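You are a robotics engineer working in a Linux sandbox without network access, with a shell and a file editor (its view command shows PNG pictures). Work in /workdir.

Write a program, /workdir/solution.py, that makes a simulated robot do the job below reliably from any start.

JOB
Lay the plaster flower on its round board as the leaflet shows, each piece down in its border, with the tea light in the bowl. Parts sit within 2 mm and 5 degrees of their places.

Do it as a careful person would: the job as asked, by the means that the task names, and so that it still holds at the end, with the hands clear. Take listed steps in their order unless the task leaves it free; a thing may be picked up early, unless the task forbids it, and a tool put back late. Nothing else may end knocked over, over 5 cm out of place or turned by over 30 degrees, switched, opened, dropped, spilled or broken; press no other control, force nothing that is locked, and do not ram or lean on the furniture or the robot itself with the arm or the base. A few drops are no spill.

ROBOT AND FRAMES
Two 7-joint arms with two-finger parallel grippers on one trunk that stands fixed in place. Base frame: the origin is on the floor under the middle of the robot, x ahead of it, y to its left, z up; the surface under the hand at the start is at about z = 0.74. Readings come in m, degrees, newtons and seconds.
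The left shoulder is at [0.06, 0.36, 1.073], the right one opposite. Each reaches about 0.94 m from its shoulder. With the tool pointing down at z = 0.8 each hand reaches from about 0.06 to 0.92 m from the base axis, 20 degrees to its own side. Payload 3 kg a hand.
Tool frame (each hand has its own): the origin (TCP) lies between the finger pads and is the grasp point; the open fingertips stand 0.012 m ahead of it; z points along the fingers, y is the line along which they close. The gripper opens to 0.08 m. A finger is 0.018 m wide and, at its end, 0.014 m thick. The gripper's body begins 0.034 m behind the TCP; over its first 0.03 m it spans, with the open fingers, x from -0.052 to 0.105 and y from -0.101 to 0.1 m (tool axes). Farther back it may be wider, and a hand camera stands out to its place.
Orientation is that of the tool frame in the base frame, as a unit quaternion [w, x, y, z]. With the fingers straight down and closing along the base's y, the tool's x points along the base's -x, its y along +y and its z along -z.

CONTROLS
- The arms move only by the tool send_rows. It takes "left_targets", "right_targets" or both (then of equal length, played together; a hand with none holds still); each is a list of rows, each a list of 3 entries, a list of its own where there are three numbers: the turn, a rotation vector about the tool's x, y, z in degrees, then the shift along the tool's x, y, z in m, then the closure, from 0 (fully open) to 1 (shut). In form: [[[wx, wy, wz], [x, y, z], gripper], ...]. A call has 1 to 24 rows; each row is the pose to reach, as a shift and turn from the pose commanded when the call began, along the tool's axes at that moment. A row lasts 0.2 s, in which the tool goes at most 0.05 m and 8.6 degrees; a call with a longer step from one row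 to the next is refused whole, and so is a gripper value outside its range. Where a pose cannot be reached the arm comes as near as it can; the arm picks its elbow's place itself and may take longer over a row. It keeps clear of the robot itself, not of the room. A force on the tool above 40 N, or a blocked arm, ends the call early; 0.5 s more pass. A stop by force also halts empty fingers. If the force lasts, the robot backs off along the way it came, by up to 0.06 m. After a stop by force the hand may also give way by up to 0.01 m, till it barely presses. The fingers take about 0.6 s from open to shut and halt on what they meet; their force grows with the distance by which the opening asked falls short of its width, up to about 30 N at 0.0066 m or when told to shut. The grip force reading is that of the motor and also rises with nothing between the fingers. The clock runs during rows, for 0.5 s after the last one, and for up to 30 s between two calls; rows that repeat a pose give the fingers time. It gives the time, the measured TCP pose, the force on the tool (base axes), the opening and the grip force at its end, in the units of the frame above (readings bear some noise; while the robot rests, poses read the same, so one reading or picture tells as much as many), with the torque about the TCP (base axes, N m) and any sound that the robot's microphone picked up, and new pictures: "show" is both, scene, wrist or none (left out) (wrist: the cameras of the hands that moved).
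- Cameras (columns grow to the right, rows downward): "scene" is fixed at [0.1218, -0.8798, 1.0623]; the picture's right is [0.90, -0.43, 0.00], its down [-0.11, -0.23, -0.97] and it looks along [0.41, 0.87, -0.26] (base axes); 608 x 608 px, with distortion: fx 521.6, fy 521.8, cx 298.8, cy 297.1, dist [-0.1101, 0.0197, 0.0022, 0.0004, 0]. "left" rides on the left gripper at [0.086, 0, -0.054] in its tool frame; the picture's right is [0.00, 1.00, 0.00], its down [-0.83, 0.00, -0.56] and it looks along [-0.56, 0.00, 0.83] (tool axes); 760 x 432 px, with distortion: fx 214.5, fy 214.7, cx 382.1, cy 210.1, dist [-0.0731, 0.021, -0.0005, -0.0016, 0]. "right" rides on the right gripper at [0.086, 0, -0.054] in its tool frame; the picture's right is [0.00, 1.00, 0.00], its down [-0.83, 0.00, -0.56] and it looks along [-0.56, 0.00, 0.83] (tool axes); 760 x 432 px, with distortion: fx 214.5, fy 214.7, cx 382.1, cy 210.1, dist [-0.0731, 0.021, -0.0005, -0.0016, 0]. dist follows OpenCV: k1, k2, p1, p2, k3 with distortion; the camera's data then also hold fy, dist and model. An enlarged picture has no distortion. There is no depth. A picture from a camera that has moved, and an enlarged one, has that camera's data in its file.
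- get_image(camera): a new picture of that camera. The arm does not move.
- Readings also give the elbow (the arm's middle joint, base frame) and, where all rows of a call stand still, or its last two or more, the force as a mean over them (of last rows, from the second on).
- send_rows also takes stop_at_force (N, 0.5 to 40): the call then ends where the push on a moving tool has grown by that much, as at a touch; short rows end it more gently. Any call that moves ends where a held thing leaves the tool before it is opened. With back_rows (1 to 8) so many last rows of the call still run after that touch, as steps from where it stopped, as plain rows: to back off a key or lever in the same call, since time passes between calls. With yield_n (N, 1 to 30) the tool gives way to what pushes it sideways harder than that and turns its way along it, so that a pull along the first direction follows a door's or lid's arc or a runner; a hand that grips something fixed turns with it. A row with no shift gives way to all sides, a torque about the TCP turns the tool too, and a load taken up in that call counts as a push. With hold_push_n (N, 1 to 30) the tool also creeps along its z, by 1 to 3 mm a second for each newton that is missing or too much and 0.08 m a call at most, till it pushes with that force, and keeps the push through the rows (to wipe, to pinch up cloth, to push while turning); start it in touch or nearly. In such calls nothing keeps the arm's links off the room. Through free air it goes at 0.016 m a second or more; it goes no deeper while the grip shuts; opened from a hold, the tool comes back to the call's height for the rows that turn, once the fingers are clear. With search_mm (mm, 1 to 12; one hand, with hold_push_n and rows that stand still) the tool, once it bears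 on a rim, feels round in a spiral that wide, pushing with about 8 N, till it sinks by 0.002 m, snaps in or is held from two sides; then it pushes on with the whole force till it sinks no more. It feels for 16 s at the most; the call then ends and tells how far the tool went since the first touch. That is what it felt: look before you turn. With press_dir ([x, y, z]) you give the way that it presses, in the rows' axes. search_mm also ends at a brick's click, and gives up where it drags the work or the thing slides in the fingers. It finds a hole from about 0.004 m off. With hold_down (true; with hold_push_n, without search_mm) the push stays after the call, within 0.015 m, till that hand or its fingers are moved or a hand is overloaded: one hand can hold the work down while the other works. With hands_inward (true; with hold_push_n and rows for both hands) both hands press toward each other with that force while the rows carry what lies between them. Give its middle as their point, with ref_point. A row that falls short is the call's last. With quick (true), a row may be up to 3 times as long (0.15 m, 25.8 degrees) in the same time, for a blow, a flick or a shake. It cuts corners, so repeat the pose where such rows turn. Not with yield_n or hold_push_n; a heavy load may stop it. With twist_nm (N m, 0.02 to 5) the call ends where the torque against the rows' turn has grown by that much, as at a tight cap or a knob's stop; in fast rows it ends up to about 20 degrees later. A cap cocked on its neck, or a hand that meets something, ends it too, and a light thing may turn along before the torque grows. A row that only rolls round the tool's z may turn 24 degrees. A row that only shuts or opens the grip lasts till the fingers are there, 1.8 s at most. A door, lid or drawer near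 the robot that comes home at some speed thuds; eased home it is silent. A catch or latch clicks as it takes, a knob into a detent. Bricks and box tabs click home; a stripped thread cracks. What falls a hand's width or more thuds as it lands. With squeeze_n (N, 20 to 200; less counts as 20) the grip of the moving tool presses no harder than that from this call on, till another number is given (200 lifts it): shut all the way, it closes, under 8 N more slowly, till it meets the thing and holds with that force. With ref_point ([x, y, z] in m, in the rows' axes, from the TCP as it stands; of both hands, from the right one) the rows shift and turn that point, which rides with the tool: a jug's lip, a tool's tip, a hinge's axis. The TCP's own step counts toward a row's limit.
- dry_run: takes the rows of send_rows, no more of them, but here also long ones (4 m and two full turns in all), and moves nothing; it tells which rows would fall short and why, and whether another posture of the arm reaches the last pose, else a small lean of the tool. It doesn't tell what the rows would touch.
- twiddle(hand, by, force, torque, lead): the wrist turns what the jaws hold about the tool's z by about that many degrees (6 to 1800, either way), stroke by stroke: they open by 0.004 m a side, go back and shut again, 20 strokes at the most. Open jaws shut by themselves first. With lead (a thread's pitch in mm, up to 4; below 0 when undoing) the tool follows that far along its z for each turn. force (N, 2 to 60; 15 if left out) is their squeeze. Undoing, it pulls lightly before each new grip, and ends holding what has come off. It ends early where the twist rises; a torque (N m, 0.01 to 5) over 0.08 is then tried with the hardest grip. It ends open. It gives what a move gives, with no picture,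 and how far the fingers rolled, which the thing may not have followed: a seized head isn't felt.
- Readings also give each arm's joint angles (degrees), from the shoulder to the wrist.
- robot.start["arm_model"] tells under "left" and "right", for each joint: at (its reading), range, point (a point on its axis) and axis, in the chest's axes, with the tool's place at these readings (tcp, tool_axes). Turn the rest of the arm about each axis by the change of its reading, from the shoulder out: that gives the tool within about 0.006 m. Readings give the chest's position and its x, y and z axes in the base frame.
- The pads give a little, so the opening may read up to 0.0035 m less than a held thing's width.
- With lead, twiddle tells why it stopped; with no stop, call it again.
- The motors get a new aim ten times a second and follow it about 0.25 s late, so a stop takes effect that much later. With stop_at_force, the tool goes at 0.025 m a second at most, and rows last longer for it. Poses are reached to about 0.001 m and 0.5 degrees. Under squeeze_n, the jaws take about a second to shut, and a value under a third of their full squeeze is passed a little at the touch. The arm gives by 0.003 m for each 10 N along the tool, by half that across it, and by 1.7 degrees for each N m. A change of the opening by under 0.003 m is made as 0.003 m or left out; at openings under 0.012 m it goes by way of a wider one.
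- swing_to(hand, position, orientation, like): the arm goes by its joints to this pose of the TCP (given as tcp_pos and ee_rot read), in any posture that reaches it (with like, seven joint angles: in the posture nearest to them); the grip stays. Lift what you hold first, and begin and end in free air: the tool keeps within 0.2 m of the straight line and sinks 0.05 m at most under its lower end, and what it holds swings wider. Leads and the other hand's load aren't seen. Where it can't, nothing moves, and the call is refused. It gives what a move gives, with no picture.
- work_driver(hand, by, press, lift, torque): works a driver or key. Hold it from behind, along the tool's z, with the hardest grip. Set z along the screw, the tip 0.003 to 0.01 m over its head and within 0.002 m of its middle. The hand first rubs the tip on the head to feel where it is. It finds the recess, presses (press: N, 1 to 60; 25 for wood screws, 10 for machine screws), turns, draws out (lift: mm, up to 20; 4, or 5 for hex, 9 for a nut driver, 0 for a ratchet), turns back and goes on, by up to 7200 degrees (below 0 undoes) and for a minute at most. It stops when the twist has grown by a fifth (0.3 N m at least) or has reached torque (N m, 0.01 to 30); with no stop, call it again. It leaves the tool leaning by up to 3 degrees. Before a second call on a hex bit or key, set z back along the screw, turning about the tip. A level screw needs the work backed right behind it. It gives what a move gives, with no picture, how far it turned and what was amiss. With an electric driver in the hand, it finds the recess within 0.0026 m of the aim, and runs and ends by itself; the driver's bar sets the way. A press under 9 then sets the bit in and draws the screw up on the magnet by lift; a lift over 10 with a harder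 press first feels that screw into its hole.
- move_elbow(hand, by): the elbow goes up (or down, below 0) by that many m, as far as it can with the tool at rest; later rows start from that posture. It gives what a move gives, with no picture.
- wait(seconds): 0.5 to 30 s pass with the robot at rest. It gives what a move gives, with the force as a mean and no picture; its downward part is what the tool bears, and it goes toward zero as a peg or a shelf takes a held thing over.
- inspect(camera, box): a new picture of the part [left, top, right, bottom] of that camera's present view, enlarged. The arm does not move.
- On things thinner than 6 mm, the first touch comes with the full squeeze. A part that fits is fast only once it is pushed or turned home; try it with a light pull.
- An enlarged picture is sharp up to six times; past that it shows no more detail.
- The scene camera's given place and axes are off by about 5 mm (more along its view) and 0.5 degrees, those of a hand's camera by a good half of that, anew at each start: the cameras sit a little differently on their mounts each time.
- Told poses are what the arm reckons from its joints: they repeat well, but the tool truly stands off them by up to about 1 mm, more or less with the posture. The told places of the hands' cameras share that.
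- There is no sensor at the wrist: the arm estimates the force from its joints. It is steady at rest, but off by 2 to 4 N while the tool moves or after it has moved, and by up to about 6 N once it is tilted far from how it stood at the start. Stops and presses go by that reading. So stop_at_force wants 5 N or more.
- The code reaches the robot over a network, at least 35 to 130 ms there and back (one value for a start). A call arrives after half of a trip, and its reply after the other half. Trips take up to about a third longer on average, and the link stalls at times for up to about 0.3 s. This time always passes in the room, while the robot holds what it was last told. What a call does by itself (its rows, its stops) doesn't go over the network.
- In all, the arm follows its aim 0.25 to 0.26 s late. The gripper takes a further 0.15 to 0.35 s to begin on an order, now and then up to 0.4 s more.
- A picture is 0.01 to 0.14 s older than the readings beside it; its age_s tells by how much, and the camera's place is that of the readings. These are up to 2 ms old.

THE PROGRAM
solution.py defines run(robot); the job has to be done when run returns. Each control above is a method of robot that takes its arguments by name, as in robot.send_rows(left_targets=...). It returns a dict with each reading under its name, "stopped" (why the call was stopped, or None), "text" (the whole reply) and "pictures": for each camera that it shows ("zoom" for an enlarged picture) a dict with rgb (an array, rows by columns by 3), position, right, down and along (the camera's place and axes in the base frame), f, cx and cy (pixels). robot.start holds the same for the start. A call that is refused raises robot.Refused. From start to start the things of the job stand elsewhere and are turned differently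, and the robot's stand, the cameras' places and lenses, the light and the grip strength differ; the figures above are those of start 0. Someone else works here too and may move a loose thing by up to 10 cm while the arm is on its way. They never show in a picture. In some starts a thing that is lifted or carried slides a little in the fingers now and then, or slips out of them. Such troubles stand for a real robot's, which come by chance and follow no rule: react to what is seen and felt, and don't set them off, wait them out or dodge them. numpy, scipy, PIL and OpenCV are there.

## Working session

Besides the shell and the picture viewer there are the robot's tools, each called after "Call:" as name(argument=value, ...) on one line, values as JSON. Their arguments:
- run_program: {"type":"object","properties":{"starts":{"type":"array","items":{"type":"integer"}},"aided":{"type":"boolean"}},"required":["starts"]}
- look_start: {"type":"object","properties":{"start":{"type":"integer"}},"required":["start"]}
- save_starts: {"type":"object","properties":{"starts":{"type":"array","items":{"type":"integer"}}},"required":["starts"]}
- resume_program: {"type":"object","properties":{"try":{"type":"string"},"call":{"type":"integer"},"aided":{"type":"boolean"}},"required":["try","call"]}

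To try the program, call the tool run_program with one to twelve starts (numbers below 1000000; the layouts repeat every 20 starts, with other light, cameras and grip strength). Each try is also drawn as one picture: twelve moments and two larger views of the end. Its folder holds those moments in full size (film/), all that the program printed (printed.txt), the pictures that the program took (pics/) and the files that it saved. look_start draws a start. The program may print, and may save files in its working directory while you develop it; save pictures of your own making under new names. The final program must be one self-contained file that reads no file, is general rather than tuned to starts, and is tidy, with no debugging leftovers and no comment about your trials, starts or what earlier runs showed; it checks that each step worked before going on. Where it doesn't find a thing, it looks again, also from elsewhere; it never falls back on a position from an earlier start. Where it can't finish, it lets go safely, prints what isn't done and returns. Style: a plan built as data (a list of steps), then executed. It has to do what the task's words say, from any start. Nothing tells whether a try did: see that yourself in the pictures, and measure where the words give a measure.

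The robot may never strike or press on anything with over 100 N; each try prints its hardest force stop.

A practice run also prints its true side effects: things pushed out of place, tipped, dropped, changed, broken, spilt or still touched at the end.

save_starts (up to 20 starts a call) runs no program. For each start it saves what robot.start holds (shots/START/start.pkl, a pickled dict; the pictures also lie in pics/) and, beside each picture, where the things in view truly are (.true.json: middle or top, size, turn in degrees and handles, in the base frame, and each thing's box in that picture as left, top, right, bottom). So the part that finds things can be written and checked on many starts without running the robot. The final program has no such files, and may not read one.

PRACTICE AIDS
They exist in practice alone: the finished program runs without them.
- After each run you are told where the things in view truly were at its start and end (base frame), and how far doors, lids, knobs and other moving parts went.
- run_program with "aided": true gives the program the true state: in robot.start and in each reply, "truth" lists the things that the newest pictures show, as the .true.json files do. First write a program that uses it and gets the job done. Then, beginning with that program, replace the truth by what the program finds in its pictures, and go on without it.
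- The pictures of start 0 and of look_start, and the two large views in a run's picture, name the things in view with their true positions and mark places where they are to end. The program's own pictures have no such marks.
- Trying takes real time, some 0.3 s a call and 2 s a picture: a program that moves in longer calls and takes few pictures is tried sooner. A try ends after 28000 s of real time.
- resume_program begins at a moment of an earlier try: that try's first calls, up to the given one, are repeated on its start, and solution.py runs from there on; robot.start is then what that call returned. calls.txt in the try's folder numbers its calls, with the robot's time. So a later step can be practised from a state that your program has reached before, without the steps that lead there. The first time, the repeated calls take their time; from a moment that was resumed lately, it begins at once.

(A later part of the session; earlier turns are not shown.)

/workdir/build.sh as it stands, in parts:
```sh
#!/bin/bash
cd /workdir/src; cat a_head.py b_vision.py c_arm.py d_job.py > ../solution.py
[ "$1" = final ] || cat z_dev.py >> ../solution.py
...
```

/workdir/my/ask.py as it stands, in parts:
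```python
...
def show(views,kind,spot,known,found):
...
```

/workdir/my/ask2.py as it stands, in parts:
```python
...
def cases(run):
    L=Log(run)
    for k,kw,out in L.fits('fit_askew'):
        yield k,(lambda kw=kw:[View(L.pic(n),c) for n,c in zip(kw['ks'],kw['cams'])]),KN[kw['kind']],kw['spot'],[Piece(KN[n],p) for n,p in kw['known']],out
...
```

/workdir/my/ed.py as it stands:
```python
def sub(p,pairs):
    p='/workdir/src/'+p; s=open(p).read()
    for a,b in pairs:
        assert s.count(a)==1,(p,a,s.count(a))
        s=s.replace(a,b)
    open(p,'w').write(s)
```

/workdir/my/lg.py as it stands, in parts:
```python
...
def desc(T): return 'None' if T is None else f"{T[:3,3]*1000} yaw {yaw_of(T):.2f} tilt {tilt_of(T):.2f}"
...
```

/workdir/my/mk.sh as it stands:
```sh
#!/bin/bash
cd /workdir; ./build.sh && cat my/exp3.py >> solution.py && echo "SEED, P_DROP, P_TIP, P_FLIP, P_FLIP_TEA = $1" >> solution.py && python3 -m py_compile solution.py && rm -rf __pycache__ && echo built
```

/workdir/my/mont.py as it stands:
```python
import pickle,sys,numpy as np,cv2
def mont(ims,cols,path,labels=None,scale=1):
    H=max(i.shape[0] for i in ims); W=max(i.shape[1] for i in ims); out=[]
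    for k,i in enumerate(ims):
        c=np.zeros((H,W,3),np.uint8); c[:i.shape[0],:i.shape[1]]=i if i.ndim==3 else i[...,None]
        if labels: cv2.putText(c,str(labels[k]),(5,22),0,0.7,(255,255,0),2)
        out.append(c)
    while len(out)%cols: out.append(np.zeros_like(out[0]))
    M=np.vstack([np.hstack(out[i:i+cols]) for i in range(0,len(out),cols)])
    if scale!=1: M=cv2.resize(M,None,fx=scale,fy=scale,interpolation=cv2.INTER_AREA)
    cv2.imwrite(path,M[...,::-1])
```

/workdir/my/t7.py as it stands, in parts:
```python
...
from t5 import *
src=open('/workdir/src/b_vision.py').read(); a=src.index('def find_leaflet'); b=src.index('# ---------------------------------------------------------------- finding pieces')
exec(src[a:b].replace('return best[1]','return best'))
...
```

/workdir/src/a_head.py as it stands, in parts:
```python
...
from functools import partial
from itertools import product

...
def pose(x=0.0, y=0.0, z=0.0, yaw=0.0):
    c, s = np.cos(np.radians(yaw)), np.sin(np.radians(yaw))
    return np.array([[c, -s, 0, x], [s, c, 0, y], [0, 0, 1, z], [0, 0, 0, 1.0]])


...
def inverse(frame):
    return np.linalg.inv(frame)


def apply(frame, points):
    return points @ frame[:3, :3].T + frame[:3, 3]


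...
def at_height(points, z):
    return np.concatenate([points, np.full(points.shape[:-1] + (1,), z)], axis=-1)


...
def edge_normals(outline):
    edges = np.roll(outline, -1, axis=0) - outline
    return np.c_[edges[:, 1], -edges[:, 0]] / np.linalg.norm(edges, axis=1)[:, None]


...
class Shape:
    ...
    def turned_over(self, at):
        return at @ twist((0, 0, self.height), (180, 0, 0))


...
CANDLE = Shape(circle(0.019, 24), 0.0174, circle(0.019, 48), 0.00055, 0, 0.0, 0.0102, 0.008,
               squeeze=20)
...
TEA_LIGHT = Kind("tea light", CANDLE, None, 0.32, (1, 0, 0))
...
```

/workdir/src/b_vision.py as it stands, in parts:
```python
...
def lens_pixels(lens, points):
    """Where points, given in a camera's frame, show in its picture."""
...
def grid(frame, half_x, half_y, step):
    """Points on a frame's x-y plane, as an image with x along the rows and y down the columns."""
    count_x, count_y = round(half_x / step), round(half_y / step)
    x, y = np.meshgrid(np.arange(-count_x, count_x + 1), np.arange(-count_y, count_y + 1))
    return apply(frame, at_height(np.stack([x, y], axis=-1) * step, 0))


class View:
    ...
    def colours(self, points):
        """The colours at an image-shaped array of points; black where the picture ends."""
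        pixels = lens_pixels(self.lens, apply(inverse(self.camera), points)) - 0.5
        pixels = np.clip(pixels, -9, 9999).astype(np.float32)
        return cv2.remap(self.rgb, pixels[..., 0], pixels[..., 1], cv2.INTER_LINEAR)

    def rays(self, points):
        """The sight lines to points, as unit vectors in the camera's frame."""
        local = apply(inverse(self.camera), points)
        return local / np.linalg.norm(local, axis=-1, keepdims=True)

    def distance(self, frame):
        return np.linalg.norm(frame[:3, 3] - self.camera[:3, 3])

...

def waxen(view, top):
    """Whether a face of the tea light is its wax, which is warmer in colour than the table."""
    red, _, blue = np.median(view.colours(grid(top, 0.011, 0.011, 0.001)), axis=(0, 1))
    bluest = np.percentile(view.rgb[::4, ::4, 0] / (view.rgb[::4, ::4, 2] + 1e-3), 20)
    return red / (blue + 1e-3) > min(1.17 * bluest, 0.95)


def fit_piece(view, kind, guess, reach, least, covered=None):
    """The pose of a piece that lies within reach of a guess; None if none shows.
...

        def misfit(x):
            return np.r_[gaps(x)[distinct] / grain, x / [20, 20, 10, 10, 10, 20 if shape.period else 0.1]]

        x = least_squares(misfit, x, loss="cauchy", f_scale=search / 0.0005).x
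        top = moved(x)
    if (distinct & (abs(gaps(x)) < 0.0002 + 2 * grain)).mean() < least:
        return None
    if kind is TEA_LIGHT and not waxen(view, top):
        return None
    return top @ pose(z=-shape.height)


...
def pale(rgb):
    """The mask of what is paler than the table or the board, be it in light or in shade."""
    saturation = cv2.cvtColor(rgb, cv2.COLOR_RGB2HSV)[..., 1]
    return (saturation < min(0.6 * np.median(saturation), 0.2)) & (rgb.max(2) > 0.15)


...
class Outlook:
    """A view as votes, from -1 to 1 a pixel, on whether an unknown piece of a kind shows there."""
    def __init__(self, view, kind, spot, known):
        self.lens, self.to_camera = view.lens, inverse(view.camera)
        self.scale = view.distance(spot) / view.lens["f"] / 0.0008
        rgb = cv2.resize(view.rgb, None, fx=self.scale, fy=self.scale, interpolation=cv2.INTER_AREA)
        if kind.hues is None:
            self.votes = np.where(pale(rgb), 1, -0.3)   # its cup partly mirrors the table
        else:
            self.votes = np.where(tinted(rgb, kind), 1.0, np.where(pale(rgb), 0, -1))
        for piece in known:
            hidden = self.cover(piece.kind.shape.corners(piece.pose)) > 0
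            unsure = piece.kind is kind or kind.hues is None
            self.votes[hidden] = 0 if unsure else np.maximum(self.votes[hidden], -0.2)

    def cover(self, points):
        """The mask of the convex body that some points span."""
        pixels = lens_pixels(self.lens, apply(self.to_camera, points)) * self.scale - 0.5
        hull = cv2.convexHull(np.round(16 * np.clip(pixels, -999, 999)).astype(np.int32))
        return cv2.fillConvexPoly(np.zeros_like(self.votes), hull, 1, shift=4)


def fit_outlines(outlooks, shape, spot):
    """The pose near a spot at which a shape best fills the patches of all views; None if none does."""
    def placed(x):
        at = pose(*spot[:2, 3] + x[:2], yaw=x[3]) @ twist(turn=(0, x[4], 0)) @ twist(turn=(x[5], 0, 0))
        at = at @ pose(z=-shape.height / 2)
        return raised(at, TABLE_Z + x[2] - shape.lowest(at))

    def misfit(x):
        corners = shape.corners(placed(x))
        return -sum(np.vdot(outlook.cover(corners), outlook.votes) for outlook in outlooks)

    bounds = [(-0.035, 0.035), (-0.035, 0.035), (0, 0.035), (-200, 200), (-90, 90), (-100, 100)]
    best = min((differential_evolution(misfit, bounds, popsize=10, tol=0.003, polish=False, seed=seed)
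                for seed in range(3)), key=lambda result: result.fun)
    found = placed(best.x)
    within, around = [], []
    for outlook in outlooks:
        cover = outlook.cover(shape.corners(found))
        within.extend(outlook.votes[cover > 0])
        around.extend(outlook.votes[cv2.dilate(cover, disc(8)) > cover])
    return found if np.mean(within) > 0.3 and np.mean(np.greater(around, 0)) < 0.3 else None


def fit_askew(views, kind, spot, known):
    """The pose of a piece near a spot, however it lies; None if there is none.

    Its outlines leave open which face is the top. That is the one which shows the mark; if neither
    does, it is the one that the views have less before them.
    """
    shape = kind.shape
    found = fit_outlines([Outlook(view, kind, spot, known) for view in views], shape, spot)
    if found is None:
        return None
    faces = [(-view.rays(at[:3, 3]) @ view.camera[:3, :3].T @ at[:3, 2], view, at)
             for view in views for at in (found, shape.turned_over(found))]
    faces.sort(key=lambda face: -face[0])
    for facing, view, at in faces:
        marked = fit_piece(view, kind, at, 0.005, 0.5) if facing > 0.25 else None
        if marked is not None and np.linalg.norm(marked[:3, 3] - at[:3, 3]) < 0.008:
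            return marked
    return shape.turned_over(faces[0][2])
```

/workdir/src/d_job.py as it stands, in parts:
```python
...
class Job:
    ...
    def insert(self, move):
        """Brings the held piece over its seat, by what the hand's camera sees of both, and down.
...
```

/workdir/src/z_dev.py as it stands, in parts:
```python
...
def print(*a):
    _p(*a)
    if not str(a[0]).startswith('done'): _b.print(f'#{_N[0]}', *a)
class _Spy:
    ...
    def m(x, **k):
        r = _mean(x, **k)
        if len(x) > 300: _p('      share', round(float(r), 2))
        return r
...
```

```bash
cd /workdir && sed -n 380,740p src/d_job.py; cat src/z_dev.py
```

```text
        examined = []
        for arm in self.viewpoints(self.last_seen):
            patches = self.scan(arm)
            if self.last_seen is not None:
                for kind, spot in sorted(patches, key=lambda patch: apart(patch[1], self.last_seen)):
                    if (kind in kinds and self.missing(kind) and self.off_known_table(spot[:2, 3]) < 0.13
                            and all(apart(spot, other) > 0.03 for other in examined)):
                        examined.append(spot)
                        self.examine(kind, spot)
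            if not any(map(self.missing, kinds)):
                return

    # -- choosing a move

    def seat(self, place, board):
        return board @ (self.laid.get(place.within, pose())) @ place.seat

    def moves(self, piece, targets, place=None):
        """All ways to carry a piece to one of some poses, the easiest first."""
        found = []
        for arm, (cost, grip, width) in product(self.arms, grips(piece.kind.shape, place is not None)):
            cost += self.effort(arm, piece.pose @ grip, width, piece)
            if cost == np.inf:
                continue
            start = arm.polar(piece.pose @ grip)[3]
            for target in targets:
                total = (cost + self.effort(arm, target @ grip, width, piece)
                         + abs(arm.polar(target @ grip)[3] - start) / 120 + abs(start) / 400)
                if total < np.inf:
                    found.append(Move(total, arm, piece, grip, width, target, place))
        return sorted(found, key=lambda move: move.cost)

    def direct_moves(self, piece, place):
        seat = self.seat(place, self.board)
        turns = range(0, 360, piece.kind.shape.period or 45)
        return self.moves(piece, [levelled(seat @ pose(yaw=turn), seat[2, 3]) for turn in turns], place)

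    def free_spots(self):
        """Bare spots on the table, those nearest to the front of the board first."""
        spots = grid(levelled(self.board, TABLE_Z), 0.42, 0.42, 0.03).reshape(-1, 3)
        free = (self.off_known_table(spots) < 0.01) & (self.off_leaflet(spots) > 0.1)
        free &= np.linalg.norm(spots[:, :2] - self.board[:2, 3], axis=1) > BOARD_RADIUS + 0.055
        for piece in self.loose:
            free &= np.linalg.norm(spots[:, :2] - piece.pose[:2, 3], axis=1) > 0.08
        front = self.board[:2, 3] - [0.1, 0]
        return sorted(spots[free], key=lambda spot: np.linalg.norm(spot[:2] - front))

    def relay_moves(self, piece, place):
        """Moves to a spot on the table from which the piece can go on to its place."""
        found = []
        yaws = yaw_of(self.seat(place, self.board)) + np.array([0, 60, -60, 120, -120, 180])
        for spot, yaw in product(self.free_spots()[:16:2], yaws):
            target = pose(*spot, yaw)
            moves = list(varied(self.moves(piece, [target]), 1))
            onward = self.direct_moves(Piece(piece.kind, target), place) if moves else []
            for move in moves if onward else []:
                move.cost += onward[0].cost + 2 * apart(target, piece.pose)
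                found.append(move)
            if len(found) >= 60:
                break
        return sorted(found, key=lambda move: move.cost)

    def put_downs(self, arm, piece, grip, width, hand, spots):
        """Moves by which a hand that holds a piece at some pose gets it onto one of some spots."""
        roll = arm.polar(hand)[3]
        spots = sorted(spots, key=lambda spot: apart(pose(*spot), hand))[:30:3]
        for (cost, stance), spot, share in product(stances(piece.kind.shape, grip)[:3], spots, (1, 0.5, 0)):
            down = pose(*spot, arm.yaw_for(pose(*spot), share * roll)) @ stance
            cost += self.effort(arm, down, width, piece) + 5 * apart(down, hand) - 0.1 * share
            if cost < np.inf:
                yield Move(cost, arm, piece, grip, width, down @ inverse(grip))

    def righting_moves(self, piece):
        """Moves that get a piece, however it lies, onto the bare table and as near to flat as may be."""
        shape, spots, takes, found = piece.kind.shape, self.free_spots(), [], []
        for (cost, grip, width), arm in product(any_grips(shape, piece.pose), self.arms):
            cost += self.effort(arm, piece.pose @ grip, width, piece)
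            if cost < np.inf:
                takes.append(Move(cost, arm, piece, grip, width, None))
        takes.sort(key=lambda take: take.cost + stances(shape, take.grip)[0][0])
        for take in varied(takes, 4):
            for move in self.put_downs(take.arm, piece, take.grip, take.width, piece.pose @ take.grip, spots):
                move.cost += take.cost
                found.append(move)
        return sorted(found, key=lambda move: move.cost)

    def feasible(self, move):
        arm, grip = move.arm, move.grip
        over_piece, over_target = move.over(move.piece.pose), move.over(move.target)
        there = self.route(arm, arm.hand, over_piece)
        back = self.route(arm, over_piece, over_target)
        if there is None or back is None:
            return False
        self.make_room_for(arm)
        return arm.can_follow(there + [move.piece.pose @ grip, over_piece] + back + [move.target @ grip])

    def candidates(self, pieces, places):
        """Moves in the order of preference. Pieces and places are paired so that all of them are easy."""
        if not pieces[0].askew:
            options = [[self.direct_moves(piece, place) for place in places] for piece in pieces]
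            costs = np.array([[moves[0].cost if moves else 20 for moves in row] for row in options])
            pairs = sorted(zip(*linear_sum_assignment(costs)), key=lambda pair: costs[pair])
            for row, column in pairs:
                yield from varied(options[row][column], 3)
            for row, column in pairs:
                yield from varied(self.relay_moves(pieces[row], places[column]), 4)
        for piece in pieces:
            yield from varied(self.righting_moves(piece), 12)

    def choose(self, pieces, places):
        """The next move. A piece that lies askew or on the board comes before the others."""
        pieces = ([piece for piece in pieces if piece.askew]
                  or [piece for piece in pieces if apart(piece.pose, self.board) < BOARD_RADIUS + 0.02]
                  or pieces)
        for move in filter(self.feasible, self.candidates(pieces, places)):
            return move
        for piece in pieces:
            self.forget(piece.pose, 0.01)
        raise Trouble(f"no hand can get at the {pieces[0].kind.name}")

    # -- handling a piece

    def forget(self, spot, reach):
        """Counts the loose pieces about a spot as missing, so that they are sought anew."""
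        self.loose = [piece for piece in self.loose if apart(piece.pose, spot) > reach]
        self.last_seen = spot

    def see_again(self, arm, piece):
        """Measures a flat piece anew from just above it."""
        found = self.see_flat(arm, piece.kind, piece.pose, 0.012)
        if found is None:
            self.forget(piece.pose, 0.12)
            raise Trouble(f"the {piece.kind.name} isn't where it was")
        change, piece.pose = inverse(piece.pose) @ found, found
        if np.linalg.norm(change[:3, 3]) > 0.008 or np.linalg.norm(turn_of(change)) > 8:
            raise Trouble(f"the {piece.kind.name} lies otherwise than it did")

    def take(self, move):
        arm, piece = move.arm, move.piece
        gaps = FINGER_GAP * (1 if self.cramped(piece.pose @ move.grip, move.width, piece) else 2)
        arm.closure = float(max(0, 1 - (move.width + gaps) / FULL_OPENING))
        self.travel(arm, move.over(piece.pose))
        if not piece.askew:
            self.see_again(arm, piece)
            arm.move(raised(piece.pose @ move.grip, 0.016), pace=0.015)
        if arm.lower(piece.pose @ move.grip, 0.003) > 0.002:
            self.forget(piece.pose, 0.17)
            raise Trouble(f"the fingers met something beside the {piece.kind.name}")
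        self.loose.remove(piece)
        self.holding = move
        arm.shut_on(piece.kind.shape)
        if not (arm.holds() if move.place is None else -0.005 < arm.opening - move.width < 0.003):
            self.release()
            raise Trouble(f"the fingers didn't close on the {piece.kind.name} as they should")
        arm.move(move.over(piece.pose), pace=0.012)

    def release(self):
        move, self.holding = self.holding, None
        self.last_seen = move.arm.hand
        move.arm.open_to(max(move.width, move.arm.opening) + 1.5 * FINGER_GAP)

    def see_held(self, higher):
        """Measures how the piece sits in the fingers, taking it to be so much higher than it looks."""
        move, arm = self.holding, self.holding.arm
        found, view = arm.look_for(move.piece.kind, arm.hand @ inverse(move.grip), 0.008)
        if found is None or not arm.holds():
            raise Trouble(f"the {move.piece.kind.name} doesn't show between the fingers")
        move.grip = inverse(view.slid(found, move.piece.kind.shape, higher)) @ arm.hand

    def insert(self, move):
        """Brings the held piece over its seat, by what the hand's camera sees of both, and down.

        The camera is least sure of the piece's distance, so that is varied after repeated misses.
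        """
        arm, shape = move.arm, move.piece.kind.shape
        spin = pose(yaw=yaw_of(inverse(self.seat(move.place, self.board)) @ move.target))
        entry = shape.sinks + ENTRY_GAP
        doubts = [0, 0, 0.0012, -0.0012, 0.0024]
        for _ in range(16):
            found = self.see_board(arm)
            if not found:
                self.rise(arm)
                self.find_board()
                self.make_room_for(arm)
                self.travel(arm, move.over(self.seat(move.place, self.board) @ spin), 0.03)
                continue
            self.see_held(doubts[0])
            move.target = self.seat(move.place, found[0]) @ spin
            goal = move.target @ move.grip
            off = inverse(move.target) @ arm.hand @ inverse(move.grip)
            if self.effort(arm, goal, move.width, slack=0.004) == np.inf or tilt_of(goal) > 28:
                raise Trouble(f"the {move.piece.kind.name} can't go in as it is held")
            if np.linalg.norm(off[:2, 3]) > 0.006 or abs(yaw_of(off)) > 8:
                self.rise(arm)
                self.travel(arm, move.over(move.target), 0.03)
            elif off[2, 3] > entry + 0.003 or np.linalg.norm(off[:2, 3]) > 0.001 or abs(yaw_of(off)) > 1.5:
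                arm.move(raised(goal, entry), pace=0.008)
            else:
                arm.move(raised(goal, shape.sinks + 0.002), pace=0.008)
                if arm.lower(goal, 0.0012) < 0.002:
                    return
                print(f"the {move.piece.kind.name} met its border; aiming anew")
                arm.move(raised(goal, entry), pace=0.008)
                doubts.pop(0)
                if not doubts:
                    break
        raise Trouble(f"the {move.piece.kind.name} won't go in")

    def set_down(self):
        """Lowers the held piece until it touches, and lets it go."""
        move, arm = self.holding, self.holding.arm
        underside = move.piece.kind.shape.lowest(arm.hand @ inverse(move.grip))
        arm.lower(raised(arm.hand, TABLE_Z - 0.001 - underside), 0.004)
        self.release()
        self.rise(arm, arm.hand[2, 3] + 0.05)

    def carry_aside(self):
        """Carries the held piece over the handiest bare spot of the table."""
        held, arm = self.holding, self.holding.arm
        moves = self.put_downs(arm, held.piece, held.grip, held.width, arm.hand, self.free_spots())
        move = min(moves, key=lambda move: move.cost, default=None)
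        if move is None:
            raise Trouble(f"there is no bare spot for the {held.piece.kind.name}")
        self.rise(arm, move.over(move.target)[2, 3])
        self.travel(arm, move.over(move.target), 0.03)

    def sits(self, arm, place, board):
        """The pose of the piece that shows at a place, or None, and whether it is down in it."""
        shape, seat = place.kind.shape, self.seat(place, board)
        found, view = arm.look_for(place.kind, seat, 0.006, least=0.6)
        if found is None:
            return None, False
        found = view.slid(found, shape, max(0, seat[2, 3] - found[2, 3]))
        off = inverse(seat) @ found
        turn = abs(wrap(yaw_of(off), shape.period)) if shape.period else 0
        return found, (np.linalg.norm(off[:2, 3]) < 0.0018 and abs(off[2, 3]) < 0.002
                       and tilt_of(off) < 3.5 and turn < 4.5)

    def check(self, arm, place):
        """Looks whether the piece just let go is down in its place, and notes it."""
        sighting = self.see_board(arm)
        if not sighting:
            self.find_board()
            raise Trouble("the board isn't where it was")
        found, seated = self.sits(arm, place, sighting[0])
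        if not seated:
            self.rise(arm, CARRY_Z + 0.07)
            raise Trouble(f"the {place.kind.name} isn't down in its place")
        self.laid[place] = levelled(inverse(sighting[0]) @ found, self.seat(place, pose())[2, 3])

    def lay_one(self, places):
        """Makes one move toward filling the open ones among some places."""
        places = [place for place in places if place not in self.laid]
        kind = places[0].kind
        self.find_pieces([kind])
        self.ease_arms()
        pieces = [piece for piece in self.loose if piece.kind is kind]
        if not pieces:
            raise Trouble(f"no {kind.name} is to be seen")
        move = self.choose(pieces, places)
        self.take(move)
        self.travel(move.arm, move.over(move.target), 0.03)
        if move.place is None:
            self.set_down()
            return
        self.insert(move)
        self.release()
        self.rise(move.arm, move.arm.hand[2, 3] + 0.03)
        self.check(move.arm, move.place)

    def review(self):
        """Looks over the whole flower; a place that looks right from no viewpoint is open again."""
        doubtful = list(self.laid)
        for arm in self.viewpoints(self.board):
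            sighting = self.see_board(arm)
            if sighting:
                doubtful = [place for place in doubtful if not self.sits(arm, place, sighting[0])[1]]
            if not doubtful:
                return
        for place in doubtful:
            print(f"a {place.kind.name} is out of its place")
            del self.laid[place]
        self.last_seen = self.board

    def recover(self):
        """Gets both hands empty and up again."""
        if self.holding:
            arm = self.holding.arm
            arm.shut_on(self.holding.piece.kind.shape)
            if arm.holds():
                try:
                    self.carry_aside()
                except Trouble as trouble:
                    print(f"putting it down here: {trouble}")
                self.set_down()
            else:
                self.release()
            self.rise(arm, CARRY_Z + 0.07)
        for arm in self.arms:
            self.rise(arm)

    def withdraw(self):
        for arm in self.arms:
            self.park(arm)

    # -- carrying out the plan

    def steps(self):
        """The whole job as data. The second round of laying mends what the review finds."""
        laying = [Step(name, partial(self.lay_one, places), TRIES_PER_PIECE * len(places) + 4,
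                       partial(self.filled, places)) for name, places in PLAN]
        return [
            Step("find the board", self.find_board, 2),
            Step("find the leaflet", self.find_leaflet, 2),
            *[Step(f"calibrate the {arm.name} camera", partial(self.calibrate, arm), 3) for arm in self.arms],
            Step("find the pieces", partial(self.find_pieces, KINDS), 2),
            *laying,
            Step("look over the flower", self.review, 2),
            *laying,
            Step("take the hands clear", self.withdraw, 3),
        ]

    def filled(self, places):
        return all(place in self.laid for place in places)

    def carry_out(self, step):
        """Repeats a step's action until it has had its effect; returns whether it has."""
        if step.done and step.done():
            return True
        troubles = Counter()
        for _ in range(step.tries):
            try:
                self.recover()
                step.action()
            except Trouble as trouble:
                print(f"trouble: {trouble}")
                troubles[str(trouble)] += 1
                if troubles[str(trouble)] == MOST_REPEATS:
                    break
                continue
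            if step.done is None or step.done():
                print(f"done: {step.name}")
                return True
        return False


def run(robot):
    job = Job(robot)
    *work, withdrawal = job.steps()
    failed = next((step for step in work if not job.carry_out(step)), None)
    undone = [name for name, places in PLAN if not job.filled(places)]
    if failed and failed.name not in undone:
        undone.insert(0, failed.name)
    if not job.carry_out(withdrawal):
        undone.append(withdrawal.name)
    print("not done: " + "; ".join(undone) if undone else "the flower is laid")

# ================= development harness =================
import pickle as _pickle, time as _time, traceback as _tb
np.set_printoptions(precision=2, suppress=True, linewidth=200)
def _d(T): return 'None' if T is None else f"{T[:3,3]*1000} yaw {yaw_of(T):.2f} tilt {tilt_of(T):.2f}"
_LOG = []; _N = [0, 0.0]
import builtins as _b
_F = open('dev.txt', 'w')
def _p(*a): _b.print(*a, file=_F, flush=True)
def print(*a):
    _p(*a)
    if not str(a[0]).startswith('done'): _b.print(f'#{_N[0]}', *a)
class _Spy:
    def __init__(s, robot): s._r = robot; s.start = robot.start; s.Refused = robot.Refused
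    def __getattr__(s, name):
        def call(**kw):
            _N[0] += 1
            try: r = getattr(s._r, name)(**kw)
            except s._r.Refused as e:
                _p('   REFUSED', name, e); raise
            _N[1] = r.get('time', _N[1])
            e = {k: v for k, v in r.items() if k not in ('pictures', 'truth')}
            e['pictures'] = {c: {**{k: v for k, v in p.items() if k != 'rgb'}, 'jpg': cv2.imencode('.jpg', p['rgb'][..., ::-1], [1, 97, cv2.IMWRITE_JPEG_SAMPLING_FACTOR, cv2.IMWRITE_JPEG_SAMPLING_FACTOR_444])[1]} for c, p in r.get('pictures', {}).items()}
            _LOG.append((_N[0], name, kw, e))
            if name == 'dry_run' and ('short' in r['text'] or _N[0] < 60): _p(f'   #{_N[0]} dry:', r['text'][:230])
            if r.get('stopped'): _p(f'   #{_N[0]} t={_N[1]} STOPPED', r['stopped'])
            for k in r:
                if 'sound' in k or 'heard' in k or 'short' in k and name != 'dry_run': _p(f'   #{_N[0]}', k, r[k])
            return r
        return call
def _wrap(cls, name, say):
    f = getattr(cls, name)
    def g(self, *a, **k):
        out = f(self, *a, **k); _p(f'   #{_N[0]} t={_N[1]} {name}:', say(self, out, *a, **k)); return out
    setattr(cls, name, g)
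def _last(arm, key):
    for _, n, kw, e in reversed(_LOG):
        if arm.name + key in e: return e[arm.name + key]
_fp = fit_piece
def fit_piece(view, kind, guess, reach, least, covered=None):
    if covered is None:
        out = _fp(view, kind, guess, reach, least); _p("      mark", _d(guess), "->", _d(out)); return out
    out = _fp(view, kind, guess, reach, least, covered); _LOG.append((_N[0], 'fit_piece', dict(camera=view.camera, kind=kind.name, guess=guess, reach=reach, least=least, hand=covered.__self__.hand, opening=covered.__self__.opening), dict(out=out))); return out
_mean = np.mean
_fo = fit_outlines
def fit_outlines(*a):
    def m(x, **k):
        r = _mean(x, **k)
        if len(x) > 300: _p('      share', round(float(r), 2))
        return r
    np.mean = m
    try: return _fo(*a)
    finally: np.mean = _mean
_fa = fit_askew
def fit_askew(views, kind, spot, known):
    out = _fa(views, kind, spot, known); _p(f'   #{_N[0]} ASKEW', kind.name, len(views), 'spot', spot[:2,3]*1000, _d(out))
    _LOG.append((_N[0], 'fit_askew', dict(cams=[v.camera for v in views], ks=[v.k for v in views], kind=kind.name, spot=spot, known=[(p.kind.name, p.pose) for p in known]), dict(out=out))); return out
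_vi = View.__init__
def _vinit(s, *a): _vi(s, *a); s.k = _N[0]
View.__init__ = _vinit
_fb = fit_board
def fit_board(view, guess):
    out = _fb(view, guess); _LOG.append((_N[0], 'fit_board', dict(camera=view.camera, guess=guess), dict(out=out))); return out
_wrap(Job, 'see_board', lambda s, o, arm: f"{_d(o[0])} n={len(o[1])}" if o else 'None')
_wrap(Job, 'find_leaflet', lambda s, o: _d(s.leaflet))
_wrap(Job, 'scan', lambda s, o, arm: f"{arm.name} {len(s.loose)} loose, tubs {np.array(s.tubs).round(2).tolist()}")
_wrap(Arm, 'look_for', lambda s, o, kind, *a, **k: f"{kind.name} {_d(o[0])}")
_wrap(Arm, 'calibrate', lambda s, o, *a: f"{s.name} mount {s.mount[:3,3]*1000} board {_d(o)}")
_wrap(Arm, 'lower', lambda s, o, *a: f"left {o*1000:.2f} mm force {_last(s,'_ft_force')} joints {_last(s,'_joint angles')}")
_wrap(Arm, 'open_to', lambda s, o, w: f"{w*1000:.1f} -> {s.opening*1000:.1f} force {_last(s,'_gripper_force')}")
_wrap(Job, 'choose', lambda s, m, *a: f"{m.arm.name} {m.piece.kind.name} cost {m.cost:.2f} {'direct' if m.place else 'RELAY'} from {_d(m.piece.pose)} to {_d(m.target)} w {m.width*1000:.1f} hand {_d(m.piece.pose@m.grip)} -> {_d(m.target@m.grip)}")
_wrap(Arm, 'unwind', lambda s, o: f'{s.name} {s.joints} {_d(s.hand)}')
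_wrap(Arm, 'shut_on', lambda s, o, w: f"-> {s.opening*1000:.1f} force {_last(s,'_gripper_force')}")
_wrap(Job, 'see_held', lambda s, o, h: f"grip {s.holding.grip[:3,3]*1000} {turn_of(pose(yaw=-yaw_of(s.holding.grip))@s.holding.grip)[:2]} yaw {yaw_of(s.holding.grip):.2f}" + (f" off {_d(inverse(s.holding.target)@s.holding.arm.hand@inverse(s.holding.grip))}"))
def _chk(s, o, arm, place, board):
    return 'CHECK ' + place.kind.name + f' {o[1]} ' + ('None' if o[0] is None else _d(inverse(s.seat(place, board)) @ o[0]))
_wrap(Job, 'sits', _chk)
_run = run
def run(robot):
    try: _run(_Spy(robot))
    finally: _pickle.dump((_LOG, {k: v for k, v in robot.start.items() if k != 'truth'}), open('log.pkl', 'wb')); _p('cpu', _time.process_time())
```

```bash
cd /workdir && cat my/ask2.py my/lg.py my/exp3.py; cat my/ask.py; ls runs | tail -30
```

```text
import sys,time; sys.path.insert(0,'/workdir/my')
from lg import *
from ask import show
def cases(run):
    L=Log(run)
    for k,kw,out in L.fits('fit_askew'):
        yield k,(lambda kw=kw:[View(L.pic(n),c) for n,c in zip(kw['ks'],kw['cams'])]),KN[kw['kind']],kw['spot'],[Piece(KN[n],p) for n,p in kw['known']],out
if __name__=='__main__':
    out=[];lab=[]
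    for a in sys.argv[1:]:
        run,ks=a.split(':'); refit=ks.endswith('r'); ks=[int(k) for k in ks.rstrip('r').split(',')]
        for k,vs,kind,spot,known,found in cases(run):
            if k in ks:
                views=vs()
                if refit: found=fit_askew(views,kind,spot,known); print(k,desc(found))
                ims=show(views,kind,spot,known,found); out+=ims+[ims[0]*0]*(4-len(ims)); lab+=[k,'','','']
    mont(out,4,'/workdir/my/m.png',lab)
import pickle, numpy as np, cv2, sys
sys.path.insert(0,'/workdir/my')
for f in ('a_head','b_vision','c_arm','d_job'): exec(open(f'/workdir/src/{f}.py').read())
from mont import mont
np.set_printoptions(precision=2, suppress=True, linewidth=200)
def desc(T): return 'None' if T is None else f"{T[:3,3]*1000} yaw {yaw_of(T):.2f} tilt {tilt_of(T):.2f}"
class Log:
    def __init__(s, run):
        s.log, s.start = pickle.load(open(f'/workdir/runs/{run}/log.pkl','rb'))
    def pic(s, n):
        for k,name,kw,e in s.log:
            if k==n and e.get('pictures'):
                p=dict(list(e['pictures'].values())[0]); p['rgb']=cv2.imdecode(p['jpg'],1)[...,::-1].copy(); return p
    def fits(s, what='fit_piece'):
        return [(k,kw,e['out']) for k,name,kw,e in s.log if name==what]
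    def view(s,n):
        for k,name,kw,e in s.log:
            if k==n and name.startswith('fit_'): return View(s.pic(n),kw['camera'])
    def reply(s,n):
        for k,name,kw,e in s.log:
            if k==n and not name.startswith('fit_'): return name,kw,e
KN={k.name:k for k in KINDS}
def draw(view, kind, T, rgb=None, col=(0,255,0)):
    im = (view.rgb*255).astype(np.uint8).copy() if rgb is None else rgb
    pts = apply(T, at_height(kind.shape.mark, kind.shape.height))
    px = lens_pixels(view.lens, apply(inverse(view.camera), pts))-0.5
    for x,y in px: cv2.circle(im,(int(round(x)),int(round(y))),1,col,-1)
    return im
def pads(kw):
    class A: pass
    a=A(); a.hand=kw.get('hand',pose()); a.opening=kw.get('opening',0.08)
    return lambda pts: Arm.at_pads(a,pts)
def refit(L,k,kw): return fit_piece(View(L.pic(k),kw['camera']),KN[kw['kind']],kw['guess'],kw['reach'],kw['least'],pads(kw))

_rng = np.random.default_rng(0); _travel = Job.travel; _n = Counter(); _lay = Job.lay_one
_init = Job.__init__
def _ini(self, robot):
    global _rng
    _init(self, robot); _rng = np.random.default_rng(int(abs(self.arms[0].lens['f']) * 1000) + SEED)
Job.__init__ = _ini
def _dropping(self, arm, goal, pace=0.04):
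    h = self.holding
    if h and h.place and arm.holds() and apart(arm.hand, goal) > 0.1 and apart(goal, self.board) < 0.15 and _n[h.piece.kind, 'd'] < 1 and _rng.random() < P_DROP:
        _n[h.piece.kind, 'd'] += 1
        way = arm.between(arm.hand, goal, np.linspace(0, 1, 40))
        way = [w for w in way if apart(w, self.board) < 0.16 and apart(w, goal) > 0.015]
        if way:
            _travel(self, arm, way[_rng.integers(len(way))], pace)
            print(f'DROP {h.piece.kind.name} at r={apart(arm.hand, self.board)*1000:.0f}')
            arm.open_to(arm.opening + 0.012)
            raise Trouble('forced drop')
    _travel(self, arm, goal, pace)
Job.travel = _dropping
def _tip(job, piece, want):
    global stances
    keep = stances
    stances = lambda shape, grip: sorted([(abs(tilt_of(h @ inverse(grip)) - want) / 3, h) for c, h in keep(shape, grip)], key=lambda s: s[0])
    piece.askew = True
    try: move = next(filter(job.feasible, varied(job.righting_moves(piece), 12)), None)
    finally: stances = keep
    print(f'TIP {piece.kind.name} to', move and round(tilt_of(move.target)))
    piece.askew = move is not None
    if move: job.take(move); job.travel(move.arm, move.over(move.target), 0.03); job.set_down()
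def _laying(self, places):
    kind = places[0].kind
    if not _n[kind, 't']:
        _n[kind, 't'] = 1
        pieces = [p for p in self.loose if p.kind is kind]
        if pieces and _rng.random() < P_TIP:
            _tip(self, pieces[0], 90)
            if _rng.random() < (P_FLIP if kind is not TEA_LIGHT else P_FLIP_TEA):
                self.find_pieces([kind])
                for p in [p for p in self.loose if p.askew]: _tip(self, p, 180)
    _lay(self, places)
Job.lay_one = _laying
import sys,time; sys.path.insert(0,'/workdir/my')
from lg import *
import lg
def show(views,kind,spot,known,found):
    ims=[]
    for v in views:
        o=Outlook(v,kind,spot,known); im=(v.rgb*255).astype(np.uint8).copy()
        vt=cv2.resize(o.votes,im.shape[1::-1],interpolation=cv2.INTER_NEAREST)
        cv2.drawContours(im,cv2.findContours((vt>0.5).astype(np.uint8),cv2.RETR_LIST,cv2.CHAIN_APPROX_NONE)[0],-1,(255,0,0),1)
        if found is not None:
            px=lens_pixels(v.lens,apply(inverse(v.camera),kind.shape.corners(found)))-0.5; n=len(px)//2
            cv2.polylines(im,[np.round(px[:n]).astype(np.int32)],True,(0,0,0),1); cv2.polylines(im,[np.round(px[n:]).astype(np.int32)],True,(0,255,255),2)
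            c=px.mean(0); r=int(0.045*v.lens['f']/v.distance(spot)); im=cv2.getRectSubPix(im,(2*r,2*r),tuple(map(float,c)))
        ims.append(cv2.resize(im,(240,240),interpolation=cv2.INTER_AREA))
    return ims
if __name__=='__main__':
    out=[]
    for run,kn,xy,nl in (('011_start25','pink petal',(0.642,0.072),1),('011_start23','yellow leaf',(0.688,0.178),0),('012_start22','pink petal',(0.402,0.102),1)):
        L=Log(run); kind=KN[kn]; spot=pose(*xy,TABLE_Z)@pose(0.008,-0.006); views=[]
        last=L.log[-1][0]
        board=levelled([o for k,kw,o in L.fits('fit_board') if o][-1][0],BOARD_Z)
        known=[Piece(p.kind,board@p.seat) for p in PLACES[:nl]]
        if run=='012_start22': known.append(Piece(kind,pose(0.429,0.111,BOARD_Z,84)@pose(x=0.0052)))
        for k,kw,o in L.fits()[::-1]:
            if kw['kind']==kn and apart(kw['guess'],spot)<0.04 and all(np.linalg.norm(kw['camera'][:3,3]-v.camera[:3,3])>0.08 for v in views) and len(views)<4 and k>last-(25 if run=='012_start22' else 140) and not (run=='012_start20' and k<378):
                views.append(View(L.pic(k),kw['camera']))
        t=time.time(); found=fit_askew(views,kind,spot,known)
        print(run,len(views),desc(found),'mid',None if found is None else (found@pose(z=kind.shape.height/2))[:3,3]*1000,f'{time.time()-t:.1f}s')
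        ims=show(views,kind,spot,known,found); out+=ims+[ims[0]*0]*(4-len(ims))
    mont(out,4,'/workdir/my/m.png')
009_start32
009_start33
009_start34
009_start57
010_start28
010_start30
010_start34
010_start35
010_start38
010_start39
010_start57
011_start20
011_start23
011_start25
011_start28
012_start20
012_start22
012_start26
012_start28
013_start40
013_start41
013_start42
013_start43
013_start44
013_start45
013_start46
013_start48
014_start20
014_start22
014_start25
```

```bash
cd /workdir && cat > my/tea.py <<'EOF'
import sys; sys.path.insert(0,'/workdir/my')
from lg import *
from ask2 import cases
def teacases():
    out=[]
    for run in ('014_start20','014_start22','014_start25'):
        for k,vs,kind,spot,known,found in cases(run):
            if kind is TEA_LIGHT: out.append((run,k,vs,spot,known,found))
    return out
if __name__=='__main__':
    ims=[];lab=[]
    for run,k,vs,spot,known,found in teacases():
        print(run,k,spot[:2,3],desc(found))
        if (run,k) in (('014_start20',612),('014_start22',793)):
            for v in vs():
                c=lens_pixels(v.lens,apply(inverse(v.camera),spot[:3,3]+[0,0,0.02])); r=int(0.045*v.lens['f']/v.distance(spot))
                ims.append(cv2.resize(cv2.getRectSubPix((v.rgb*255).astype(np.uint8),(2*r,2*r),tuple(map(float,c))),(330,330),interpolation=cv2.INTER_CUBIC)); lab.append(k)
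    mont(ims,4,'/workdir/my/m.png',lab)
EOF
python3 my/tea.py; grep -h "tea" runs/014_start2*/printed.txt | head -20; ls runs/014_start20 runs/013_start40
```

```text
014_start20 612 [ 0.5  -0.29] None
014_start20 621 [0.29 0.02] None
014_start20 631 [0.16 0.82] None
014_start20 681 [ 0.5  -0.29] None
014_start20 690 [0.29 0.02] None
014_start20 700 [0.16 0.81] None
014_start20 748 [ 0.5  -0.29] None
014_start20 757 [0.29 0.02] None
014_start20 767 [0.16 0.82] None
014_start20 815 [ 0.5  -0.29] None
014_start20 824 [0.29 0.01] None
014_start20 834 [0.15 0.82] None
014_start20 883 [ 0.5  -0.29] None
014_start20 935 [ 0.5  -0.29] None
014_start20 944 [0.29 0.01] None
014_start20 954 [0.16 0.81] None
014_start20 1004 [ 0.5  -0.29] None
014_start20 1013 [0.29 0.02] None
014_start20 1023 [0.16 0.81] None
014_start20 1072 [ 0.5  -0.29] None
014_start20 1081 [0.29 0.02] None
014_start20 1091 [0.16 0.81] None
014_start22 793 [ 0.53 -0.34] None
014_start22 803 [0.17 0.65] None
014_start22 812 [0.54 0.81] None
014_start22 871 [0.54 0.81] None
014_start22 880 [ 0.53 -0.35] None
014_start22 890 [0.19 0.64] None
014_start22 945 [0.14 0.67] None
014_start22 1006 [ 0.53 -0.34] None
014_start22 1069 [ 0.53 -0.34] None
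014_start22 1134 [ 0.53 -0.33] None
014_start22 1197 [ 0.53 -0.34] None
014_start22 1259 [ 0.53 -0.34] None
#556 TIP tea light to 73
#631 trouble: no tea light is to be seen
#700 trouble: no tea light is to be seen
#767 trouble: no tea light is to be seen
#834 trouble: no tea light is to be seen
#954 trouble: no tea light is to be seen
#1023 trouble: no tea light is to be seen
#1091 trouble: no tea light is to be seen
#1092 not done: put the tea light in the bowl
#730 TIP tea light to 73
#812 trouble: no tea light is to be seen
#890 trouble: no tea light is to be seen
#1320 not done: put the tea light in the bowl
#1349 not done: lay the orange petals; lay the green leaves; lay the yellow leaves; put the tea light in the bowl
runs/013_start40:
calls.txt
dev.txt
film
film.png
log.pkl
pics
printed.txt
solution.py

runs/014_start20:
calls.txt
dev.txt
film
film.png
log.pkl
pics
printed.txt
solution.py
```

View /workdir/my/m.png

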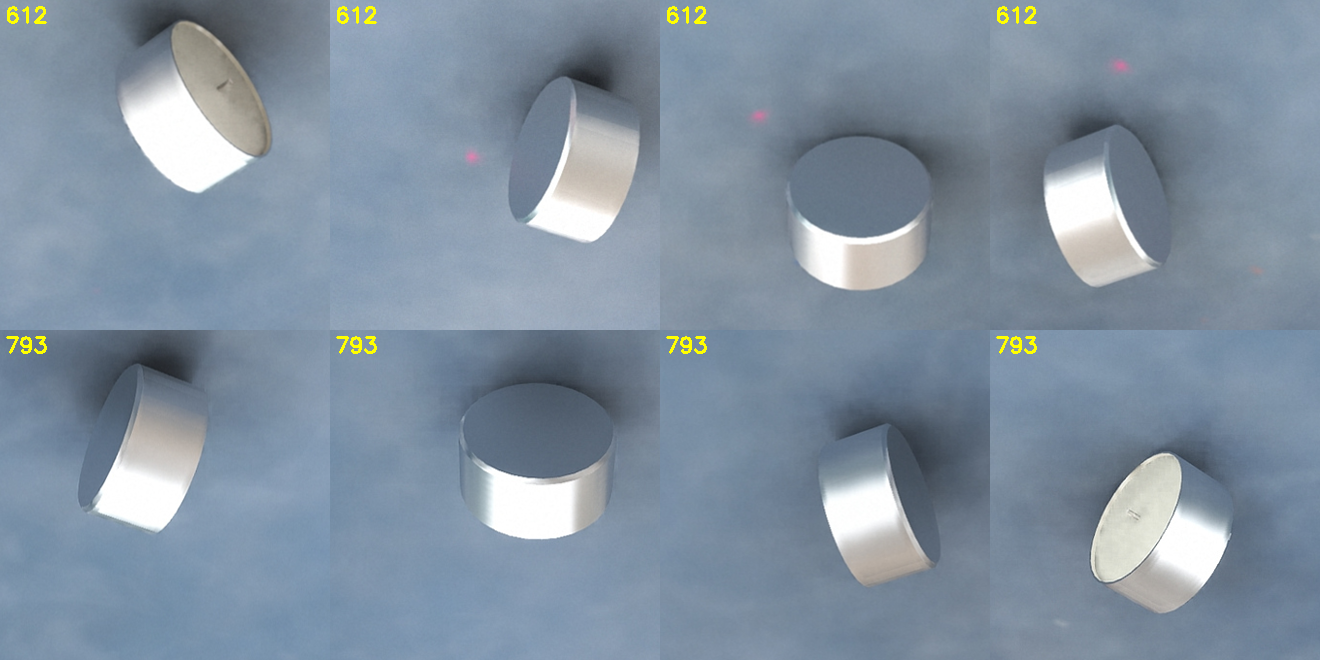

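```bash
cd /workdir && cat my/ed.py && cat > /tmp/e1.py <<'EOF'
import sys; sys.path.insert(0,'/workdir/my')
from ed import sub
sub('b_vision.py',[
('''def waxen(view, top):
    """Whether a face of the tea light is its wax, which is warmer in colour than the table."""
    red, _, blue = np.median(view.colours(grid(top, 0.011, 0.011, 0.001)), axis=(0, 1))
    bluest = np.percentile(view.rgb[::4, ::4, 0] / (view.rgb[::4, ::4, 2] + 1e-3), 20)
    return red / (blue + 1e-3) > min(1.17 * bluest, 0.95)


''',''),
('''    if kind is TEA_LIGHT and not waxen(view, top):
        return None
''',''),
('''        self.lens, self.to_camera = view.lens, inverse(view.camera)
''','''        self.kind, self.lens, self.to_camera = kind, view.lens, inverse(view.camera)
        self.eye = view.camera[:3, 3]
'''),
('''            self.votes = np.where(pale(rgb), 1, -0.3)   # its cup partly mirrors the table
''','''            self.votes = np.where(pale(rgb), 1.0, -1)
'''),
('''    def cover(self, points):
        """The mask of the convex body that some points span."""
        pixels = lens_pixels(self.lens, apply(self.to_camera, points)) * self.scale - 0.5
        hull = cv2.convexHull(np.round(16 * np.clip(pixels, -999, 999)).astype(np.int32))
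        return cv2.fillConvexPoly(np.zeros_like(self.votes), hull, 1, shift=4)
''','''    def sixteenths(self, points):
        pixels = lens_pixels(self.lens, apply(self.to_camera, points)) * self.scale - 0.5
        return np.round(16 * np.clip(pixels, -999, 999)).astype(np.int32)

    def cover(self, points):
        """The mask of the convex body that some points span."""
        hull = cv2.convexHull(self.sixteenths(points))
        return cv2.fillConvexPoly(np.zeros_like(self.votes), hull, 1, shift=4)

    def patch(self, at):
        """The mask of where a piece at some pose shows its kind's colour.

        The tea light is pale in its wax, and where its cup mirrors what is higher than the table.
        """
        shape = self.kind.shape
        corners = shape.corners(at)
        if self.kind.hues is not None:
            return self.cover(corners)
        bottom, top = np.split(self.sixteenths(corners), 2)
        walls = np.stack([bottom, np.roll(bottom, -1, axis=0), np.roll(top, -1, axis=0), top], axis=1)
        normals = np.r_[at_height(edge_normals(shape.outline), 0), [[0, 0, -1], [0, 0, 1]]] @ at[:3, :3].T
        sight = corners.mean(0) - self.eye
        facing = -normals @ sight
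        bright = sight[2] + 2 * facing * normals[:, 2] > 0
        bright[-1] = True
        faces = list(compress([*walls, bottom, top], bright & (facing > 0)))
        return cv2.fillPoly(np.zeros_like(self.votes), faces, 1, shift=4)
'''),
('''        corners = shape.corners(placed(x))
        return -sum(np.vdot(outlook.cover(corners), outlook.votes) for outlook in outlooks)
''','''        at = placed(x)
        return -sum(np.vdot(outlook.patch(at), outlook.votes) for outlook in outlooks)
'''),
('''        within.extend(outlook.votes[cover > 0])
''','''        within.extend(outlook.votes[outlook.patch(found) > 0])
'''),
('''    if found is None:
        return None
    faces = [(-view.rays(at[:3, 3]) @ view.camera[:3, :3].T @ at[:3, 2], view, at)
             for view in views for at in (found, shape.turned_over(found))]
''','''    if found is None:
        return None
    ways = [found] if kind is TEA_LIGHT else [found, shape.turned_over(found)]
    faces = [(-view.rays(at[:3, 3]) @ view.camera[:3, :3].T @ at[:3, 2], view, at)
             for view in views for at in ways]
'''),
('''    return shape.turned_over(faces[0][2])
''','''    return found if kind is TEA_LIGHT else shape.turned_over(faces[0][2])
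'''),
])
sub('a_head.py',[('from itertools import product','from itertools import compress, product')])
EOF
python3 /tmp/e1.py; cat > my/tea2.py <<'EOF'
import sys,time; sys.path.insert(0,'/workdir/my')
import lg
from lg import *
from tea import teacases
from ask import show
ims=[];lab=[]
for run,k,vs,spot,known,found in teacases():
    if (run,k) in (('014_start20',612),('014_start22',793),('014_start20',621),('014_start22',1006),('014_start20',883)):
        views=vs(); t=time.time()
        o=fit_outlines([Outlook(v,TEA_LIGHT,spot,known) for v in views],CANDLE,spot); t=time.time()-t
        f=fit_askew(views,TEA_LIGHT,spot,known)
        for x in (o,f): print(run,k,desc(x),None if x is None else (x@pose(z=0.0087))[:3,3]*1000,f'{t:.1f}s')
        if f is not None: i=show(views,TEA_LIGHT,spot,known,f); ims+=i+[i[0]*0]*(4-len(i)); lab+=[k,'','','']
mont(ims,4,'/workdir/my/m.png',lab)
EOF
python3 my/tea2.py
```

```text
def sub(p,pairs):
    p='/workdir/src/'+p; s=open(p).read()
    for a,b in pairs:
        assert s.count(a)==1,(p,a,s.count(a))
        s=s.replace(a,b)
    open(p,'w').write(s)
014_start20 612 [ 496.38 -281.94  758.89] yaw -30.05 tilt 87.98 [ 500.13 -274.09  759.2 ] 20.2s
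014_start20 612 [ 496.38 -281.94  758.89] yaw -30.05 tilt 87.98 [ 500.13 -274.09  759.2 ] 20.2s
014_start20 621 None None 34.2s
014_start20 621 None None 34.2s
014_start20 883 [ 496.46 -282.14  758.94] yaw -10.67 tilt 88.19 [ 500.11 -274.25  759.21] 21.9s
014_start20 883 [ 497.93 -285.34  753.68] yaw -26.15 tilt 90.09 [ 501.66 -277.48  753.66] 21.9s
014_start22 793 [ 512.71 -325.98  758.91] yaw -95.70 tilt 88.24 [ 521.33 -327.06  759.18] 23.4s
014_start22 793 [ 510.97 -322.66  753.69] yaw -97.91 tilt 90.02 [ 519.58 -323.86  753.68] 23.4s
014_start22 1006 [ 512.61 -326.32  758.88] yaw -98.99 tilt 88.36 [ 521.25 -327.37  759.13] 18.9s
014_start22 1006 [ 510.56 -322.67  753.6 ] yaw -97.74 tilt 90.17 [ 519.18 -323.88  753.58] 18.9s
```

```bash
cd /workdir && cat > /tmp/e2.py <<'EOF'
import sys; sys.path.insert(0,'/workdir/my')
from ed import sub
sub('b_vision.py',[
('''    if found is None:
        return None
    ways = [found] if kind is TEA_LIGHT else [found, shape.turned_over(found)]
    faces = [(-view.rays(at[:3, 3]) @ view.camera[:3, :3].T @ at[:3, 2], view, at)
             for view in views for at in ways]
''','''    if found is None or kind is TEA_LIGHT:
        return found
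    faces = [(-view.rays(at[:3, 3]) @ view.camera[:3, :3].T @ at[:3, 2], view, at)
             for view in views for at in (found, shape.turned_over(found))]
'''),
('''    return found if kind is TEA_LIGHT else shape.turned_over(faces[0][2])
''','''    return shape.turned_over(faces[0][2])
'''),
('''    Its outlines leave open which face is the top. That is the one which shows the mark; if neither
    does, it is the one that the views have less before them.
''','''    A coloured piece's outlines leave open which face is the top. That is the one which shows the
    mark; if neither does, it is the one that the views have less before them.
'''),
])
EOF
python3 /tmp/e2.py; my/mk.sh "0, 0, 1, 0.2, 0.5"
```

```text
built
```

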